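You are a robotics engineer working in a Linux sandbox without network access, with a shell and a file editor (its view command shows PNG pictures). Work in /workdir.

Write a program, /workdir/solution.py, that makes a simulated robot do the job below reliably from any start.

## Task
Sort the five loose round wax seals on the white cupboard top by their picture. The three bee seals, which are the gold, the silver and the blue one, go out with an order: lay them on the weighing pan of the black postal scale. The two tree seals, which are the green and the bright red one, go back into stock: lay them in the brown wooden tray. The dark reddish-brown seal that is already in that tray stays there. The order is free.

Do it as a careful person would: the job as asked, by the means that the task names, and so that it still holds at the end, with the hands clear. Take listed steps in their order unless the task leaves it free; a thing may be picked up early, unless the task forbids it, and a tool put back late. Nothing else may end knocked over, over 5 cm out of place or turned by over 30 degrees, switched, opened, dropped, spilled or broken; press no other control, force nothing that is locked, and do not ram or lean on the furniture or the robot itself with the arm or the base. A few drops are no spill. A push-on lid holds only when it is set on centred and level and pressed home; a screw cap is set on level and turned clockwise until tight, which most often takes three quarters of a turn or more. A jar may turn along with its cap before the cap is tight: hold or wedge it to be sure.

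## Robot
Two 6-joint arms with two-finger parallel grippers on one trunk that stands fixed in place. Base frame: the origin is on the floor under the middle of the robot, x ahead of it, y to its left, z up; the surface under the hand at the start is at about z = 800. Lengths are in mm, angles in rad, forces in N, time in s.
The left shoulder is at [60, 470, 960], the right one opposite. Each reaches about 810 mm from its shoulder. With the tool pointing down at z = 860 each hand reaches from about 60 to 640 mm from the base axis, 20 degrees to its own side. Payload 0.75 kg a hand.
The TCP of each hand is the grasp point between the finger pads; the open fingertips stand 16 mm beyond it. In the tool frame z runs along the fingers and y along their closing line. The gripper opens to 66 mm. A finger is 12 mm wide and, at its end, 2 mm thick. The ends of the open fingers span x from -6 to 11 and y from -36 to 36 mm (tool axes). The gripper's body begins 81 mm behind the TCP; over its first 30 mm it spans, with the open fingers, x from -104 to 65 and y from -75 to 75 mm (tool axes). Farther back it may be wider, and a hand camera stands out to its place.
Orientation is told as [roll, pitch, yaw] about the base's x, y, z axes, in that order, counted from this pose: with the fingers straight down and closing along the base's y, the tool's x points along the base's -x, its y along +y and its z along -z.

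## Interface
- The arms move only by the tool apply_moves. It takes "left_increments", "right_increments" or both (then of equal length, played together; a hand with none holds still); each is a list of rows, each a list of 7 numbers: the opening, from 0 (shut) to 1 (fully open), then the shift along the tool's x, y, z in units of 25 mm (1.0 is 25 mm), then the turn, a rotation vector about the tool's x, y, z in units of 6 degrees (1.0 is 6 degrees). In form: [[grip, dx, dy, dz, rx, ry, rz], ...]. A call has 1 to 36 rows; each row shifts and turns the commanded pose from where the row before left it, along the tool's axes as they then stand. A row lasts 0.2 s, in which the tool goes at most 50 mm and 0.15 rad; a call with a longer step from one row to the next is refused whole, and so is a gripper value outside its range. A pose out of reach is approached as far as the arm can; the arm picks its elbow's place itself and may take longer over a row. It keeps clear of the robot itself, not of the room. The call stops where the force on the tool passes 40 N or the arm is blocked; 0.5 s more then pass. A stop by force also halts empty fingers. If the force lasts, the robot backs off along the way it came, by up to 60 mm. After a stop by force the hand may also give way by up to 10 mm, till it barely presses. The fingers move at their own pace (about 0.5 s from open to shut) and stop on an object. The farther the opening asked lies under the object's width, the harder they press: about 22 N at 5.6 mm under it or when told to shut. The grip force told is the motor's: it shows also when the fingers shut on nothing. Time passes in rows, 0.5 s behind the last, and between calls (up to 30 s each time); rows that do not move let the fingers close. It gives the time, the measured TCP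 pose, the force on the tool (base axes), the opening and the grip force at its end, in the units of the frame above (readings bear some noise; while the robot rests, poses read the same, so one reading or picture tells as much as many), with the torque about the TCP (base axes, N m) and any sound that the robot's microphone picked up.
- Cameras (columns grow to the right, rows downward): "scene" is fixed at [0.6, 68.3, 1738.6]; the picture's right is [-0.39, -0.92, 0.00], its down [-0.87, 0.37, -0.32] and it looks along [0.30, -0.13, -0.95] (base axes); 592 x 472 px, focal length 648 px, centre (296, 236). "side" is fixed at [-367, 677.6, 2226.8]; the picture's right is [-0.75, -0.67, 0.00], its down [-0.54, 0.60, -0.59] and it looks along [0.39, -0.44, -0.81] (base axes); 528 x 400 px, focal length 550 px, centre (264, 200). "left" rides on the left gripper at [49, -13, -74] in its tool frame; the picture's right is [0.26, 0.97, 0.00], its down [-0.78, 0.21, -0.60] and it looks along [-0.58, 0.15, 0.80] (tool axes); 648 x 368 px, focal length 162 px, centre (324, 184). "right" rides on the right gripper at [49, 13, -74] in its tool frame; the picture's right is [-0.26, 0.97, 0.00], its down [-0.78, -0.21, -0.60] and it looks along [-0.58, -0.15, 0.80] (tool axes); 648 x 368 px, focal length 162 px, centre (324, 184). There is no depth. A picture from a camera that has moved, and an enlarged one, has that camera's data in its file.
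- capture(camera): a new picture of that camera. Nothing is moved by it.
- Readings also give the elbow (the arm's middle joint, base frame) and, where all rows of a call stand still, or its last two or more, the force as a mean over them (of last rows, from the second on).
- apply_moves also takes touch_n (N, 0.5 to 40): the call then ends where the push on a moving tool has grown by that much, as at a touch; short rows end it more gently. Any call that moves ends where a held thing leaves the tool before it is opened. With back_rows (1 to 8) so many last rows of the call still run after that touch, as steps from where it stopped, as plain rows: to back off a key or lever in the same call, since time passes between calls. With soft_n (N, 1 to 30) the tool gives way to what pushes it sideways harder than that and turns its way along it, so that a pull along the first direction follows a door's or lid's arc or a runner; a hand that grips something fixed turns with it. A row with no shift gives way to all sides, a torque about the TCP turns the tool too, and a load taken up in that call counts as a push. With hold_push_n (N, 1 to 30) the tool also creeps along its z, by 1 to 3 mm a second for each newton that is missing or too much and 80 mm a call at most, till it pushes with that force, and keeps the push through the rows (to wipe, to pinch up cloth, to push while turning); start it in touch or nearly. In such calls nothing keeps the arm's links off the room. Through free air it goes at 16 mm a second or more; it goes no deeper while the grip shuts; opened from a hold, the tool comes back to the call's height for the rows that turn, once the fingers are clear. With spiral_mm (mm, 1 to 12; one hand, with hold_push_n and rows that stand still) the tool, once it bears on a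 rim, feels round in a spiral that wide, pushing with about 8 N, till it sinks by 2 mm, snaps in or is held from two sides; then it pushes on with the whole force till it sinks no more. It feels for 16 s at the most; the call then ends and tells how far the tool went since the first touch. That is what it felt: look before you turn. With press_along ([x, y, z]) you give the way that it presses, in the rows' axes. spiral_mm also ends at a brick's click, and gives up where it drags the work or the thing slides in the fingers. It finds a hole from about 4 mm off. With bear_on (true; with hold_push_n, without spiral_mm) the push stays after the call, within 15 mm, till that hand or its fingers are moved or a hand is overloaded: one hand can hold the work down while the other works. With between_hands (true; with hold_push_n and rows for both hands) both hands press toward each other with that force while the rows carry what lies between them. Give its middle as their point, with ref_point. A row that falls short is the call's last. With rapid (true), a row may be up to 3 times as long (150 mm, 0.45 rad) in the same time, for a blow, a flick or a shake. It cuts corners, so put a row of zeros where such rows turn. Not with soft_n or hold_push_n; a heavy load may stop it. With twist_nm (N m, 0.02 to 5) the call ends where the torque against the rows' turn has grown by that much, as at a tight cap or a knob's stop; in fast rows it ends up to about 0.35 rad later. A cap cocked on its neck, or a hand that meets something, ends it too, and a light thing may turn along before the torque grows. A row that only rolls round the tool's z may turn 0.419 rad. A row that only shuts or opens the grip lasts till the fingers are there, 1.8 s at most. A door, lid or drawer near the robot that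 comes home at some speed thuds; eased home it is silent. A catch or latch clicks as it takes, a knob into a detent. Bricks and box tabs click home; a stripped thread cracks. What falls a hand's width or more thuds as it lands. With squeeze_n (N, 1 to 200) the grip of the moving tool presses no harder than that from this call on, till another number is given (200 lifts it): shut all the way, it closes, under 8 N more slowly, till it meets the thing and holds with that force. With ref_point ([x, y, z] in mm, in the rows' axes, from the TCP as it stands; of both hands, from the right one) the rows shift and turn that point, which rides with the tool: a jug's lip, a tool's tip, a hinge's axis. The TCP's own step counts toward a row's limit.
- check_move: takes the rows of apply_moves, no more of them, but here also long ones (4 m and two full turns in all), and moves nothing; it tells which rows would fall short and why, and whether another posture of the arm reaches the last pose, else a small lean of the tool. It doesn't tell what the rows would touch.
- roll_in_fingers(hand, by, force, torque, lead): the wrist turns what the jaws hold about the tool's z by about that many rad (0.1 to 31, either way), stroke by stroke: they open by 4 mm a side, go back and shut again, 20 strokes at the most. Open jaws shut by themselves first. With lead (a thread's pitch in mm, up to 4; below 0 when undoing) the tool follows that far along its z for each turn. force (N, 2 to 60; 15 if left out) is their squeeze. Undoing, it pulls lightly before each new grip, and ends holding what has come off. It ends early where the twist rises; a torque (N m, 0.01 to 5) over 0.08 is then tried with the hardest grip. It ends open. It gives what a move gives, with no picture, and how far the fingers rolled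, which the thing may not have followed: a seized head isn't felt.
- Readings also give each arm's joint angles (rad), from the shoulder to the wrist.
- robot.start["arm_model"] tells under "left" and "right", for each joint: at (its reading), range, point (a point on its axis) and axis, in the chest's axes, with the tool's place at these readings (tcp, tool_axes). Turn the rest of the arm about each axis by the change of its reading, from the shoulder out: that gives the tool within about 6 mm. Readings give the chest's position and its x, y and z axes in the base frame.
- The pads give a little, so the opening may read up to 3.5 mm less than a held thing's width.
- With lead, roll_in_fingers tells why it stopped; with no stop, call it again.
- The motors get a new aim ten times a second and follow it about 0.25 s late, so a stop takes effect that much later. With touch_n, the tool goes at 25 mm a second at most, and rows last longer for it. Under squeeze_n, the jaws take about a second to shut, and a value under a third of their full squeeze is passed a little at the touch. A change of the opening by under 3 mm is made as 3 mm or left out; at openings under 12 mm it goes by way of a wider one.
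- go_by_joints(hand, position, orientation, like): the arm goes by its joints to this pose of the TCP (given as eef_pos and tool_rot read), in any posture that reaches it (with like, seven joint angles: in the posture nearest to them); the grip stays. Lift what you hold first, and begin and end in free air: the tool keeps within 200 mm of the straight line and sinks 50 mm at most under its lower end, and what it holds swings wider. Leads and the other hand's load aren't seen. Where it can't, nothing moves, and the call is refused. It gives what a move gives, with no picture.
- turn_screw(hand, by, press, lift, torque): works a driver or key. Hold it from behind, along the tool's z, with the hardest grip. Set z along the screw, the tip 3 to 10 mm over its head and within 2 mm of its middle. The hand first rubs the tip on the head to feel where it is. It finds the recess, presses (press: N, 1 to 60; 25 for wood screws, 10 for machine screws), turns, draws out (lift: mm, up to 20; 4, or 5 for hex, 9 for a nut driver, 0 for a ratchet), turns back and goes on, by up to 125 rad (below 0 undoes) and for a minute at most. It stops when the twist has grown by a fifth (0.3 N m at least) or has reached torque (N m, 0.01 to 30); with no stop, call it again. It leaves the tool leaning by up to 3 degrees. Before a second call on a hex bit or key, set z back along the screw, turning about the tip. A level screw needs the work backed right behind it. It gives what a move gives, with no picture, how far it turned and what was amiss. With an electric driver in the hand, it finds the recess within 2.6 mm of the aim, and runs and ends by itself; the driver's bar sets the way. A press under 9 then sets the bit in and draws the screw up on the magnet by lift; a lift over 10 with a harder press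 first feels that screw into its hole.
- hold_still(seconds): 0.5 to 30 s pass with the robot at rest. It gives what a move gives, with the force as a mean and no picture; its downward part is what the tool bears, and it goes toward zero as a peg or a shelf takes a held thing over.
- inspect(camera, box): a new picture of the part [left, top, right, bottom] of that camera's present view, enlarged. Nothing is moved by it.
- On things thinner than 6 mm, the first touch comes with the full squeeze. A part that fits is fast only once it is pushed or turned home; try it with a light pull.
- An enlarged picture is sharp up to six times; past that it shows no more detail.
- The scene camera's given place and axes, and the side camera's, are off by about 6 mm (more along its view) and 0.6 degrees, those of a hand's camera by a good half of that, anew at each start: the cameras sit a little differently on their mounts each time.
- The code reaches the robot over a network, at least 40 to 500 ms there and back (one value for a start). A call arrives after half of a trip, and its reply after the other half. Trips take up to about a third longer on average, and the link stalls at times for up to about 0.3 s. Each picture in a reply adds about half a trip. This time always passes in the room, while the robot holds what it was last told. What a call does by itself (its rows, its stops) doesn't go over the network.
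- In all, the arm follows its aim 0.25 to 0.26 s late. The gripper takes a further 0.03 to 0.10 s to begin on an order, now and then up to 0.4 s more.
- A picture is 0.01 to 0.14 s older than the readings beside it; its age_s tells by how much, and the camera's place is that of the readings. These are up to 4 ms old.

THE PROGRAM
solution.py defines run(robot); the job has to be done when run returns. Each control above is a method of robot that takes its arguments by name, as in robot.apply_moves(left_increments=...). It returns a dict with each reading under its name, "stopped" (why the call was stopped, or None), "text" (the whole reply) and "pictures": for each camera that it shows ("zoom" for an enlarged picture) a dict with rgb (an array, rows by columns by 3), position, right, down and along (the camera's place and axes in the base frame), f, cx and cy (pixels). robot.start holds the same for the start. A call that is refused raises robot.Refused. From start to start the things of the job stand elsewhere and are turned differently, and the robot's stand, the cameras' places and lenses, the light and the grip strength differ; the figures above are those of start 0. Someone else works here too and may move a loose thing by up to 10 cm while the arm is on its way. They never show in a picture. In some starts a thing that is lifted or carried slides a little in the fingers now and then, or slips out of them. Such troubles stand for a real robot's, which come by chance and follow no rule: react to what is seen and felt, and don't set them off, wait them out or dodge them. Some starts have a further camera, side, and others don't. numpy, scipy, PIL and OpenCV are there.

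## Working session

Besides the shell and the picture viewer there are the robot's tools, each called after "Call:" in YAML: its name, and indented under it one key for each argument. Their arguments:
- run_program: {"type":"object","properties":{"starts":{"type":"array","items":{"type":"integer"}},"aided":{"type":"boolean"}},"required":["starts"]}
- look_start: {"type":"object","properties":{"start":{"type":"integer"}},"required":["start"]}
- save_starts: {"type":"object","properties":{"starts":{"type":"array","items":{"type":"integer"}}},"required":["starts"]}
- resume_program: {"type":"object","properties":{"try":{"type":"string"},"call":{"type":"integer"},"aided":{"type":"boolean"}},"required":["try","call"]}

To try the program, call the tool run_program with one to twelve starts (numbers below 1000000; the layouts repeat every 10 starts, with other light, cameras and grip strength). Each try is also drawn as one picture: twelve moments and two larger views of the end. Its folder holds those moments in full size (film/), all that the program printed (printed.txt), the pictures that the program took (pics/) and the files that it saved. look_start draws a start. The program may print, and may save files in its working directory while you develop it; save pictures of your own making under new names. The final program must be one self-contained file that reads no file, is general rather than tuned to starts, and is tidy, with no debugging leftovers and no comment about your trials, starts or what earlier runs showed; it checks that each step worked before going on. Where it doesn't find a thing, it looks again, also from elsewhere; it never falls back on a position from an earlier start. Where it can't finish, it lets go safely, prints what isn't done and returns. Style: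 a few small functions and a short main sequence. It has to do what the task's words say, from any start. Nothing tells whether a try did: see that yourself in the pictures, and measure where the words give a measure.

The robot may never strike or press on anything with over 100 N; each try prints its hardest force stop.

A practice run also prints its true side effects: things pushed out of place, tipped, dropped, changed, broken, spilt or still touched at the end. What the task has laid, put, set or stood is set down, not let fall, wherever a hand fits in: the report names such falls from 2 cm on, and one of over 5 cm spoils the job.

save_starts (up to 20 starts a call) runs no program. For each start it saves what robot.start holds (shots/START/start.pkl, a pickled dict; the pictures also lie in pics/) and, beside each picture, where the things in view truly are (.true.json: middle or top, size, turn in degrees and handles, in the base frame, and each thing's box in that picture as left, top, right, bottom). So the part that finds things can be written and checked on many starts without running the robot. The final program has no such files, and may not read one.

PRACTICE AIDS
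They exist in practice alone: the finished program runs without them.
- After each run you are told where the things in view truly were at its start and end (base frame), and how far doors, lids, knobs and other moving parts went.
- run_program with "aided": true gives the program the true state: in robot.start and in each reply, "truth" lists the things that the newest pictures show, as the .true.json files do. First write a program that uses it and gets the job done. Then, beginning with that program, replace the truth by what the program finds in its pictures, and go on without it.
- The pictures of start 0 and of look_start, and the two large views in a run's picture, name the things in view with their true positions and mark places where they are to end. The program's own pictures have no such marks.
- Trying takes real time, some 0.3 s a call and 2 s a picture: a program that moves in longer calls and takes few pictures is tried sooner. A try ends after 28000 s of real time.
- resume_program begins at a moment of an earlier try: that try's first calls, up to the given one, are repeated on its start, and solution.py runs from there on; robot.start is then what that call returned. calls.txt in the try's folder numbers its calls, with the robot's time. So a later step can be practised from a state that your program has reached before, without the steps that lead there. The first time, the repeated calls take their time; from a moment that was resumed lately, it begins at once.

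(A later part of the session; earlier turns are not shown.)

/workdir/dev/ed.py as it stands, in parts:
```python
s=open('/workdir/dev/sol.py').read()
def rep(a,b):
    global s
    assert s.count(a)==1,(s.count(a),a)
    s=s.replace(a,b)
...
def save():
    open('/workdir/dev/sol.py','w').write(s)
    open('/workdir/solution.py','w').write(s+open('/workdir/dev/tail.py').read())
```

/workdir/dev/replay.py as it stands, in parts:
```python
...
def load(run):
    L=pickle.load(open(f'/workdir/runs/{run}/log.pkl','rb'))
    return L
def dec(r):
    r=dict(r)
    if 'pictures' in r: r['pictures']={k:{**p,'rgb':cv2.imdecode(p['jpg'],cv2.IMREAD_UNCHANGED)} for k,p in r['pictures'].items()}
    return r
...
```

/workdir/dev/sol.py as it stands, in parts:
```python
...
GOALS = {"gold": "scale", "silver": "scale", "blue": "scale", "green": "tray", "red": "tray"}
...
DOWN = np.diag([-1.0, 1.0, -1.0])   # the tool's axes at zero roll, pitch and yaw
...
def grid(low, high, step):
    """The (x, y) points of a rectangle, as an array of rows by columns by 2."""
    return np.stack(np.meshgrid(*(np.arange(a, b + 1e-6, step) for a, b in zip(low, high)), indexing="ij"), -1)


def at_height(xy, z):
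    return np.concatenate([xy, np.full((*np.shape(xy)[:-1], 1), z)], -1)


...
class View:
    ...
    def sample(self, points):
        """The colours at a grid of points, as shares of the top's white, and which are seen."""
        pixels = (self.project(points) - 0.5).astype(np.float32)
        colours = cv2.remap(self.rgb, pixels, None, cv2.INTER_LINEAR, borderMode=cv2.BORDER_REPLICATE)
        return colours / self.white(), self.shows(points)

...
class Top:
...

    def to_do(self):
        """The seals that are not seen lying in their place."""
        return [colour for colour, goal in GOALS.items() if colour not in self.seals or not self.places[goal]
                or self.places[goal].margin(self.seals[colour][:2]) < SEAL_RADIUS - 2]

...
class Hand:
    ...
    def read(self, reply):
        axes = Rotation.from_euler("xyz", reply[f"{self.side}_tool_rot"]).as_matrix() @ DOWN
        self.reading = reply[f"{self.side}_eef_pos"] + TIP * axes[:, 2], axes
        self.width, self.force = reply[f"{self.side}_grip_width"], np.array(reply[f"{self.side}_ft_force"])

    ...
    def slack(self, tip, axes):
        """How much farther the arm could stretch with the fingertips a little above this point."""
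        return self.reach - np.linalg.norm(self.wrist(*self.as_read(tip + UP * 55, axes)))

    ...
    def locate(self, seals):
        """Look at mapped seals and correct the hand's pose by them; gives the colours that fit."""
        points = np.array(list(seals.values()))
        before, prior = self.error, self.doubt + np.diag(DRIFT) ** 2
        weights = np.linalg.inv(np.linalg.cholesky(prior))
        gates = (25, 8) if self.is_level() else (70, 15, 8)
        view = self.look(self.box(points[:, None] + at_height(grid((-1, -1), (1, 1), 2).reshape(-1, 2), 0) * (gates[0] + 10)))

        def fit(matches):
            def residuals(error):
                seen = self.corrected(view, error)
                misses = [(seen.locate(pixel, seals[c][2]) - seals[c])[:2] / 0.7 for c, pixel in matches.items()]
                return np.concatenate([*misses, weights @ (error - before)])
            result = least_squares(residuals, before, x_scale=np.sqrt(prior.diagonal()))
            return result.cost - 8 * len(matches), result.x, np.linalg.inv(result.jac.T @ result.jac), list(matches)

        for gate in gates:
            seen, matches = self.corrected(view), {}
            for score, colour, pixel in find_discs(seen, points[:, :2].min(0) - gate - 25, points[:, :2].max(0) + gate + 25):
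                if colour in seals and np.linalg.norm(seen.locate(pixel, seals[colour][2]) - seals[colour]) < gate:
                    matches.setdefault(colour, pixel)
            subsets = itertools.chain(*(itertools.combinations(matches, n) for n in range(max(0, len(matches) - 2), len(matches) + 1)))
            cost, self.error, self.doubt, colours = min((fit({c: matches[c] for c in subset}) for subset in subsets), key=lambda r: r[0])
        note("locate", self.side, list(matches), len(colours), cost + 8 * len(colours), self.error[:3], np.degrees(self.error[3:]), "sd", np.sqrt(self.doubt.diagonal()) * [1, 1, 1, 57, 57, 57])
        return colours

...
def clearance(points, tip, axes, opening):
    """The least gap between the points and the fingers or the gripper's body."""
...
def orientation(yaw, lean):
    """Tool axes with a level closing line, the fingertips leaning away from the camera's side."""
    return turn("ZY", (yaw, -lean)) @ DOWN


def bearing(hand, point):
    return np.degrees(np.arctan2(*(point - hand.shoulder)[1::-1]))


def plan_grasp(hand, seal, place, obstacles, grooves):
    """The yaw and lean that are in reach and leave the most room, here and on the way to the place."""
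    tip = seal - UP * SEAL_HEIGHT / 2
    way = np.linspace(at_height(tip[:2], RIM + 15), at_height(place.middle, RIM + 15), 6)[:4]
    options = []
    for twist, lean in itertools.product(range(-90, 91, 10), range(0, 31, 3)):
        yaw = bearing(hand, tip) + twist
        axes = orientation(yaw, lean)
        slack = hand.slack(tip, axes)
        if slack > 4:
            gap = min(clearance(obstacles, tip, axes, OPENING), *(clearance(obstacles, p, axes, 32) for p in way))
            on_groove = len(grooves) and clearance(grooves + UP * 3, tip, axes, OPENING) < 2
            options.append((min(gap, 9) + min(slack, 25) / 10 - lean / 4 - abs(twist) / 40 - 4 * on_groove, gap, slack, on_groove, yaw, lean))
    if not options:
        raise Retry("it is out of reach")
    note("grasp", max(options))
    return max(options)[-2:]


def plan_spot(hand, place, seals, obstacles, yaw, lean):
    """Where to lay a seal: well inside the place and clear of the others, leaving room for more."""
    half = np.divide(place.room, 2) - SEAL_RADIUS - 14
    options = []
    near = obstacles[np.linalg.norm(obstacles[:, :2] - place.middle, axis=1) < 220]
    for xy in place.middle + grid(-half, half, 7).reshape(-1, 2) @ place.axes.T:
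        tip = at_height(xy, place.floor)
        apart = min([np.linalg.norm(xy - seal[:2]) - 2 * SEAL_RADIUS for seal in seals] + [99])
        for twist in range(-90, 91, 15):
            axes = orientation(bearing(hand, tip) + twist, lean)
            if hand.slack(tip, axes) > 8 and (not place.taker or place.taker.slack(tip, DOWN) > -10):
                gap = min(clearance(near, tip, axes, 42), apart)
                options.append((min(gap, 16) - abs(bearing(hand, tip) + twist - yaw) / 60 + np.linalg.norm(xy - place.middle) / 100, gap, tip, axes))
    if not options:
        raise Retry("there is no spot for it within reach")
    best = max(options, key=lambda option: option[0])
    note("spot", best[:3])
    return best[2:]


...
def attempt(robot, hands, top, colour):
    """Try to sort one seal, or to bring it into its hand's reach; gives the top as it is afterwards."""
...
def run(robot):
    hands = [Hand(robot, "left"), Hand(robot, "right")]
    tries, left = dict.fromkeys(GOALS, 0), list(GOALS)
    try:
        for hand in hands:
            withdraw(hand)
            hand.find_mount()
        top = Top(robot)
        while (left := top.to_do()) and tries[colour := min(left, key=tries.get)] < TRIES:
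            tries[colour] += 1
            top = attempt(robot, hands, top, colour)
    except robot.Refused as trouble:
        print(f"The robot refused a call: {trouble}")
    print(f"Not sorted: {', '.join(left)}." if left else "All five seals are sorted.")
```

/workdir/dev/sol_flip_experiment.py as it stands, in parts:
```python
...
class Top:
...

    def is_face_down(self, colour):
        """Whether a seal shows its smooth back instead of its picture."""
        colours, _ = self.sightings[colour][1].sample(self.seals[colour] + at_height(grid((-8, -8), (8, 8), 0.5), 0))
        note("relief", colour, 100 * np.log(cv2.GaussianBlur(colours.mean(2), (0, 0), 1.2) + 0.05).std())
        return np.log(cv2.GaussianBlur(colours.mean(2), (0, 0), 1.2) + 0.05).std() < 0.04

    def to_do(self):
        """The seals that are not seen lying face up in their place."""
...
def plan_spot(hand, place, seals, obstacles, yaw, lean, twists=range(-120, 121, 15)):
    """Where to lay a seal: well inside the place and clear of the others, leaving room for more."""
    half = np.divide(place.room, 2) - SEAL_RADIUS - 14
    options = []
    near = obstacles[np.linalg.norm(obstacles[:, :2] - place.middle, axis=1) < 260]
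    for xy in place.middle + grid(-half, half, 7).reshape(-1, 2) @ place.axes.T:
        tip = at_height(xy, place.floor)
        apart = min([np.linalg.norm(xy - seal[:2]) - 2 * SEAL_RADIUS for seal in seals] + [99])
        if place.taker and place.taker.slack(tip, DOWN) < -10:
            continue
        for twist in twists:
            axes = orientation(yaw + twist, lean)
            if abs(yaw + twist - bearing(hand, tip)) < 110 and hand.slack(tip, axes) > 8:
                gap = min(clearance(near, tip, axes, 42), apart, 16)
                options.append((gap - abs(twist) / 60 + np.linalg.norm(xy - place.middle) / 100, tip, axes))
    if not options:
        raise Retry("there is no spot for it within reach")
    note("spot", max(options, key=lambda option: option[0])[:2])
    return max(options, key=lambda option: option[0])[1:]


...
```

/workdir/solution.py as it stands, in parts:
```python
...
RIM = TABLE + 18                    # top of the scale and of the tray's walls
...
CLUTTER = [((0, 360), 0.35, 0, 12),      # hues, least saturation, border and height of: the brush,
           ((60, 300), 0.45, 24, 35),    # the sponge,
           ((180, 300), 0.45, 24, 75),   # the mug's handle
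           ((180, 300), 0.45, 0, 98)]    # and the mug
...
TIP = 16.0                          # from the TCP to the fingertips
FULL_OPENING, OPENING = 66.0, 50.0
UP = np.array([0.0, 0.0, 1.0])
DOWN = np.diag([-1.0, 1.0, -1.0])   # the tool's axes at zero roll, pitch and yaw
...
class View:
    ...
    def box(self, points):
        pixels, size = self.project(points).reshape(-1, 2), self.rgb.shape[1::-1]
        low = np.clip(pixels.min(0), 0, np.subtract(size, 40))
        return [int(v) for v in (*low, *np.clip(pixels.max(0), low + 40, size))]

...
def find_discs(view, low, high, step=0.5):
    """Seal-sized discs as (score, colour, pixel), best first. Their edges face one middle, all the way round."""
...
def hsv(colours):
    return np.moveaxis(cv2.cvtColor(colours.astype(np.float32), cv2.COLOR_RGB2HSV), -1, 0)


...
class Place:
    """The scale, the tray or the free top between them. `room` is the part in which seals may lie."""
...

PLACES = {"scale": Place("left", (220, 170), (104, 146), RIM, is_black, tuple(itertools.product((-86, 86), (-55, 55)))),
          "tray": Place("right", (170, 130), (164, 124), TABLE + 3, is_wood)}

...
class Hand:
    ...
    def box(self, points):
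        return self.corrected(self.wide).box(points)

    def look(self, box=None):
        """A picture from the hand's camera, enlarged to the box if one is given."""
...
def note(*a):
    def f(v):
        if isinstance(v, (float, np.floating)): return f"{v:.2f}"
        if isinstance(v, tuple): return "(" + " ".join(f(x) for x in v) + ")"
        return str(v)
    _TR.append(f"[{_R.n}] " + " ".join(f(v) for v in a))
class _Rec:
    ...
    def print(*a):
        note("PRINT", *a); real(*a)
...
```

View /tmp/a.png

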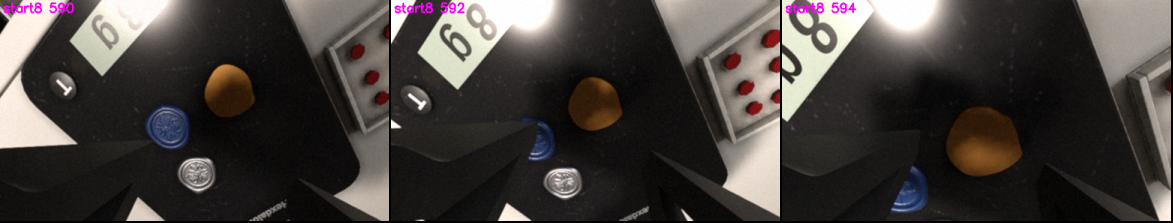

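```bash
cd /workdir; cat dev/ed.py; grep -n "note(" dev/sol.py | cut -c1-120; cat > dev/final.py <<'EOF'
"""Write solution.py from dev/sol.py without the development notes."""
import re
s = open('/workdir/dev/sol.py').read()
s = re.sub(r'^ *note\(.*\n', '', s, flags=re.M)
assert 'note(' not in s
open('/workdir/solution.py', 'w').write(s)
print(len(s.splitlines()), 'lines')
EOF
python - <<'EOF'
import sys; sys.path.insert(0,'dev')
from ed import *
rep('''            options.append((min(gap, 9) + min(slack, 25) / 10 - lean / 4 - abs(twist) / 40 - 4 * on_groove, gap, slack, on_groove, yaw, lean))
''','''            options.append((min(gap, 9) + min(slack, 25) / 10 - lean / 4 - abs(twist) / 40 - 4 * on_groove, yaw, lean))
''')
rep('''    return max(options)[-2:]
''','''    return max(options)[1:]
''')
rep('''            axes = orientation(bearing(hand, tip) + twist, lean)
            if hand.slack(tip, axes) > 8 and (not place.taker or place.taker.slack(tip, DOWN) > -10):
                gap = min(clearance(near, tip, axes, 42), apart)
                options.append((min(gap, 16) - abs(bearing(hand, tip) + twist - yaw) / 60 + np.linalg.norm(xy - place.middle) / 100, gap, tip, axes))
''','''            new_yaw = bearing(hand, tip) + twist
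            axes = orientation(new_yaw, lean)
            if hand.slack(tip, axes) > 8 and (not place.taker or place.taker.slack(tip, DOWN) > -10):
                gap = min(clearance(near, tip, axes, 42), apart, 16)
                options.append((gap - abs(new_yaw - yaw) / 60 + np.linalg.norm(xy - place.middle) / 100, tip, axes))
''')
rep('''    best = max(options, key=lambda option: option[0])
    note("spot", best[:3])
    return best[2:]
''','''    note("spot", max(options, key=lambda option: option[0])[:2])
    return max(options, key=lambda option: option[0])[1:]
''')
rep('''            cost, self.error, self.doubt, colours = min((fit({c: matches[c] for c in subset}) for subset in subsets), key=lambda r: r[0])
        note("locate", self.side, list(matches), len(colours), cost + 8 * len(colours), self.error[:3]''','''            fits = [fit({c: matches[c] for c in subset}) for subset in subsets]
            _, self.error, self.doubt, colours = min(fits, key=lambda result: result[0])
        note("locate", self.side, list(matches), len(colours), _ + 8 * len(colours), self.error[:3]''')
rep('''    def to_do(self):
''','''    def is_face_down(self, colour):
        """Whether a seal shows its smooth back instead of its picture."""
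        colours, _ = self.sightings[colour][1].sample(self.seals[colour] + at_height(grid((-8, -8), (8, 8), 0.5), 0))
        return np.log(cv2.GaussianBlur(colours.mean(2), (0, 0), 1.2) + 0.05).std() < 0.04

    def to_do(self):
''')
rep('''            top = attempt(robot, hands, top, colour)
    except robot.Refused''','''            top = attempt(robot, hands, top, colour)
        for colour in filter(top.is_face_down, GOALS.keys() & top.seals):
            print(f"The {colour} seal lies face down.")
    except robot.Refused''')
save()
EOF
python dev/final.py; python -m pyflakes solution.py 2>&1 | head; awk 'length>130' solution.py | wc -l; awk 'length>120' solution.py
```

```text
s=open('/workdir/dev/sol.py').read()
def rep(a,b):
    global s
    assert s.count(a)==1,(s.count(a),a)
    s=s.replace(a,b)
def between(a,b,new):
    global s
    i=s.index(a);j=s.index(b,i) if b else len(s)
    s=s[:i]+new+s[j:]
def save():
    open('/workdir/dev/sol.py','w').write(s)
    open('/workdir/solution.py','w').write(s+open('/workdir/dev/tail.py').read())
196:    note("place", place.side, score, middle, np.degrees(np.arctan2(axes[1, 0], axes[0, 0])))
229:        note("seals", {c: (np.round(p, 1).tolist(), round(float(self.sightings[c][0]), 2)) for c, p in self.seals.it
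332:        note("drive", self.side, reply["clock"], "cmd", tip, "read", self.reading[0], "true", self.pose()[0], "tilt"
404:        note("mount", self.side, mount, scores.max())
431:        note("locate", self.side, list(matches), len(colours), cost + 8 * len(colours), self.error[:3], np.degrees(s
480:    note("grasp", max(options))
500:    note("spot", best[:3])
563:    note("at touch", height, miss)
568:    note("gripped", hand.width)
583:    note("set down", height, spot - hand.pose()[0])
595:    note("=====", colour)
654 lines
python3.13: No module named pyflakes
3
        samples = [(hsv(colours), unknown & seen) for colours, seen in (view.sample(floor) for view in self.views + self.far_views)]
            mask = np.any([free & (h >= low) & (h <= high) & (s > least) & (v > 0.12) for (h, s, v), free in samples], 0)
            mask = binary_dilation(binary_opening(mask, np.ones((3, 3))), np.hypot(*grid((-24, -24), (24, 24), 3).T) <= border)
        corners = np.array([[7.8, 13.4, -20], [5, 2.2, 0], [5, 0.2, 0], [-4.6, 0.2, 0], [-13, 2.6, -20]]) + [0, opening / 2, 0]
        edges = [(corners[i] * [1, side, 1], corners[i + 1] * [1, side, 1], side) for side in (-1, 1) for i in (0, 2, 3)]
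                out, inside = (map_coordinates(image, (pixels + s * blur * outward).T[::-1], order=1, mode="nearest") for s in (1.5, -1.5))
        view = self.look(self.box(points[:, None] + at_height(grid((-1, -1), (1, 1), 2).reshape(-1, 2), 0) * (gates[0] + 10)))
            for score, colour, pixel in find_discs(seen, points[:, :2].min(0) - gate - 25, points[:, :2].max(0) + gate + 25):
            subsets = itertools.chain(*(itertools.combinations(matches, n) for n in range(max(0, len(matches) - 2), len(matches) + 1)))
```

```bash
cd /workdir; python - <<'EOF'
import sys; sys.path.insert(0,'dev')
from ed import *
rep('''        samples = [(hsv(colours), unknown & seen) for colours, seen in (view.sample(floor) for view in self.views + self.far_views)]
        for (low, high), least, border, height in CLUTTER:
            mask = np.any([free & (h >= low) & (h <= high) & (s > least) & (v > 0.12) for (h, s, v), free in samples], 0)
            mask = binary_dilation(binary_opening(mask, np.ones((3, 3))), np.hypot(*grid((-24, -24), (24, 24), 3).T) <= border)
''','''        colours, seen = zip(*(view.sample(floor) for view in self.views + self.far_views))
        hue, saturation, value = np.stack([hsv(sample) for sample in colours], 1)
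        distance = np.linalg.norm(grid((-24, -24), (24, 24), 3), axis=-1)
        for (low, high), least, border, height in CLUTTER:
            mask = unknown & np.any(seen & (hue >= low) & (hue <= high) & (saturation > least) & (value > 0.12), 0)
            mask = binary_dilation(binary_opening(mask, np.ones((3, 3))), distance <= border)
''')
rep('''        corners = np.array([[7.8, 13.4, -20], [5, 2.2, 0], [5, 0.2, 0], [-4.6, 0.2, 0], [-13, 2.6, -20]]) + [0, opening / 2, 0]
''','''        corners = FINGER_OUTLINE + [0, opening / 2, 0]
''')
rep('''FULL_OPENING, OPENING = 66.0, 50.0
''','''FINGER_OUTLINE = np.array([[7.8, 13.4, -20], [5, 2.2, 0], [5, 0.2, 0], [-4.6, 0.2, 0], [-13, 2.6, -20]])
FULL_OPENING, OPENING = 66.0, 50.0
''')
rep('''        edges = [(corners[i] * [1, side, 1], corners[i + 1] * [1, side, 1], side) for side in (-1, 1) for i in (0, 2, 3)]
''','''        edges = [(*corners[i:i + 2] * [1, side, 1], side) for side in (-1, 1) for i in (0, 2, 3)]
''')
rep('''                out, inside = (map_coordinates(image, (pixels + s * blur * outward).T[::-1], order=1, mode="nearest") for s in (1.5, -1.5))
''','''                out, inside = (map_coordinates(image, (pixels + s * blur * outward).T[::-1], order=1, mode="nearest")
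                               for s in (1.5, -1.5))
''')
rep('''        view = self.look(self.box(points[:, None] + at_height(grid((-1, -1), (1, 1), 2).reshape(-1, 2), 0) * (gates[0] + 10)))
''','''        square = at_height(grid((-1, -1), (1, 1), 2).reshape(-1, 2), 0)
        view = self.look(self.box(points[:, None] + square * (gates[0] + 10)))
        low, high = points[:, :2].min(0) - 25, points[:, :2].max(0) + 25
''')
rep('''            for score, colour, pixel in find_discs(seen, points[:, :2].min(0) - gate - 25, points[:, :2].max(0) + gate + 25):
''','''            for _, colour, pixel in find_discs(seen, low - gate, high + gate):
''')
rep('''            subsets = itertools.chain(*(itertools.combinations(matches, n) for n in range(max(0, len(matches) - 2), len(matches) + 1)))
            fits = [fit({c: matches[c] for c in subset}) for subset in subsets]
''','''            sizes = range(max(0, len(matches) - 2), len(matches) + 1)    # up to two seals may have been moved
            fits = [fit(dict(subset)) for n in sizes for subset in itertools.combinations(matches.items(), n)]
''')
rep('''PLACES = {"scale": Place("left", (220, 170), (104, 146), RIM, is_black, tuple(itertools.product((-86, 86), (-55, 55)))),
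''','''KEYS = tuple(itertools.product((-86, 86), (-55, 55)))
PLACES = {"scale": Place("left", (220, 170), (104, 146), RIM, is_black, KEYS),
''')
save()
EOF
python dev/final.py; awk 'length>120' solution.py; cat dev/replay.py | head -50
```

```text
661 lines
"replay logs through the run's own solution.py and collect labelled views"
import sys,pickle,importlib.util,numpy as np,cv2,os,copy
sys.path.insert(0,'/workdir/dev')
def load(run):
    L=pickle.load(open(f'/workdir/runs/{run}/log.pkl','rb'))
    return L
def dec(r):
    r=dict(r)
    if 'pictures' in r: r['pictures']={k:{**p,'rgb':cv2.imdecode(p['jpg'],cv2.IMREAD_UNCHANGED)} for k,p in r['pictures'].items()}
    return r
class Fake:
    class Refused(Exception): pass
    def __init__(s,L): s.L,s.n,s.start=L,0,dec(L[0][2])
    def __getattr__(s,name):
        def call(**k):
            s.n+=1; assert s.L[s.n][0]==name,(s.n,name,s.L[s.n][0]); return dec(s.L[s.n][2])
        return call
def module(run):
    src=open(f'/workdir/runs/{run}/solution.py').read().split('# ================= debug harness')[0]
    import types; m=types.ModuleType('m'); sys.modules['m']=m; exec(src,m.__dict__); m.note=lambda *a:None; m.print=lambda *a:None
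    return m
def collect(run):
    m=module(run);L=load(run);R=Fake(L);out=[]
    look=m.Hand.look;loc=m.Hand.locate;init=m.Top.__init__;S={}
    def look2(h,box=None):
        S['v']=look(h,box);return S['v']
    def loc2(h,seals):
        c=loc(h,seals);v=h.corrected(S['v'])
        out.append(dict(run=run,call=R.n,kind='hand',z=h.pose()[0][2],seals=dict(S['top'].seals),asked=list(seals),found=c,cam=(v.position,v.axes,v.f,v.centre,v.fingers),jpg=list(L[R.n][2]['pictures'].values())[0]['jpg']));return c
    def init2(t,robot):
        init(t,robot);S['top']=t
        for i,v in enumerate(t.tiles):
            n=R.n-len(t.tiles)+1+i
            out.append(dict(run=run,call=n,kind='tile',z=2000,seals=dict(t.seals),cam=(v.position,v.axes,v.f,v.centre,None),jpg=L[n][2]['pictures']['zoom']['jpg']))
    m.Hand.look=look2;m.Hand.locate=loc2;m.Top.__init__=init2
    m.run(R)
    os.makedirs('/workdir/data',exist_ok=True);pickle.dump(out,open(f'/workdir/data/{run}.pkl','wb'))
    return len(out)
if __name__=='__main__':
    for run in sys.argv[1:]: print(run,collect(run))
```

```bash
cd /workdir; cat > dev/same.py <<'EOF'
import sys; sys.path.insert(0,'/workdir/dev')
from replay import *
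import types
m=types.ModuleType('m'); sys.modules['m']=m; exec(open('/workdir/solution.py').read(),m.__dict__)
class F(Fake):
    worst=0
    def __getattr__(s,name):
        def call(**k):
            s.n+=1; assert s.L[s.n][0]==name,(s.n,name,s.L[s.n][0])
            for key,v in k.items():
                if key!='camera': F.worst=max(F.worst,np.abs(np.array(v)-np.array(s.L[s.n][1][key])).max())
            return dec(s.L[s.n][2])
        return call
for run in sys.argv[1:]:
    R=F(load(run)); m.run(R); print(run,R.n,len(R.L)-1,F.worst)
EOF
time python dev/same.py 015_start106 015_start103
```

```text
The gold seal needs another try: it is not where it was.
The blue seal needs another try: the left arm's move ended early (stopped in row 8 (left hand): the held thing left the tool; the commanded pose is now the measured one).
The gold seal needs another try: the left hand does not see all it needs.
All five seals are sorted.
015_start106 278 278 0
All five seals are sorted.
015_start103 184 184 0
real	0m54.475s
user	0m52.837s
sys	0m2.076s
```

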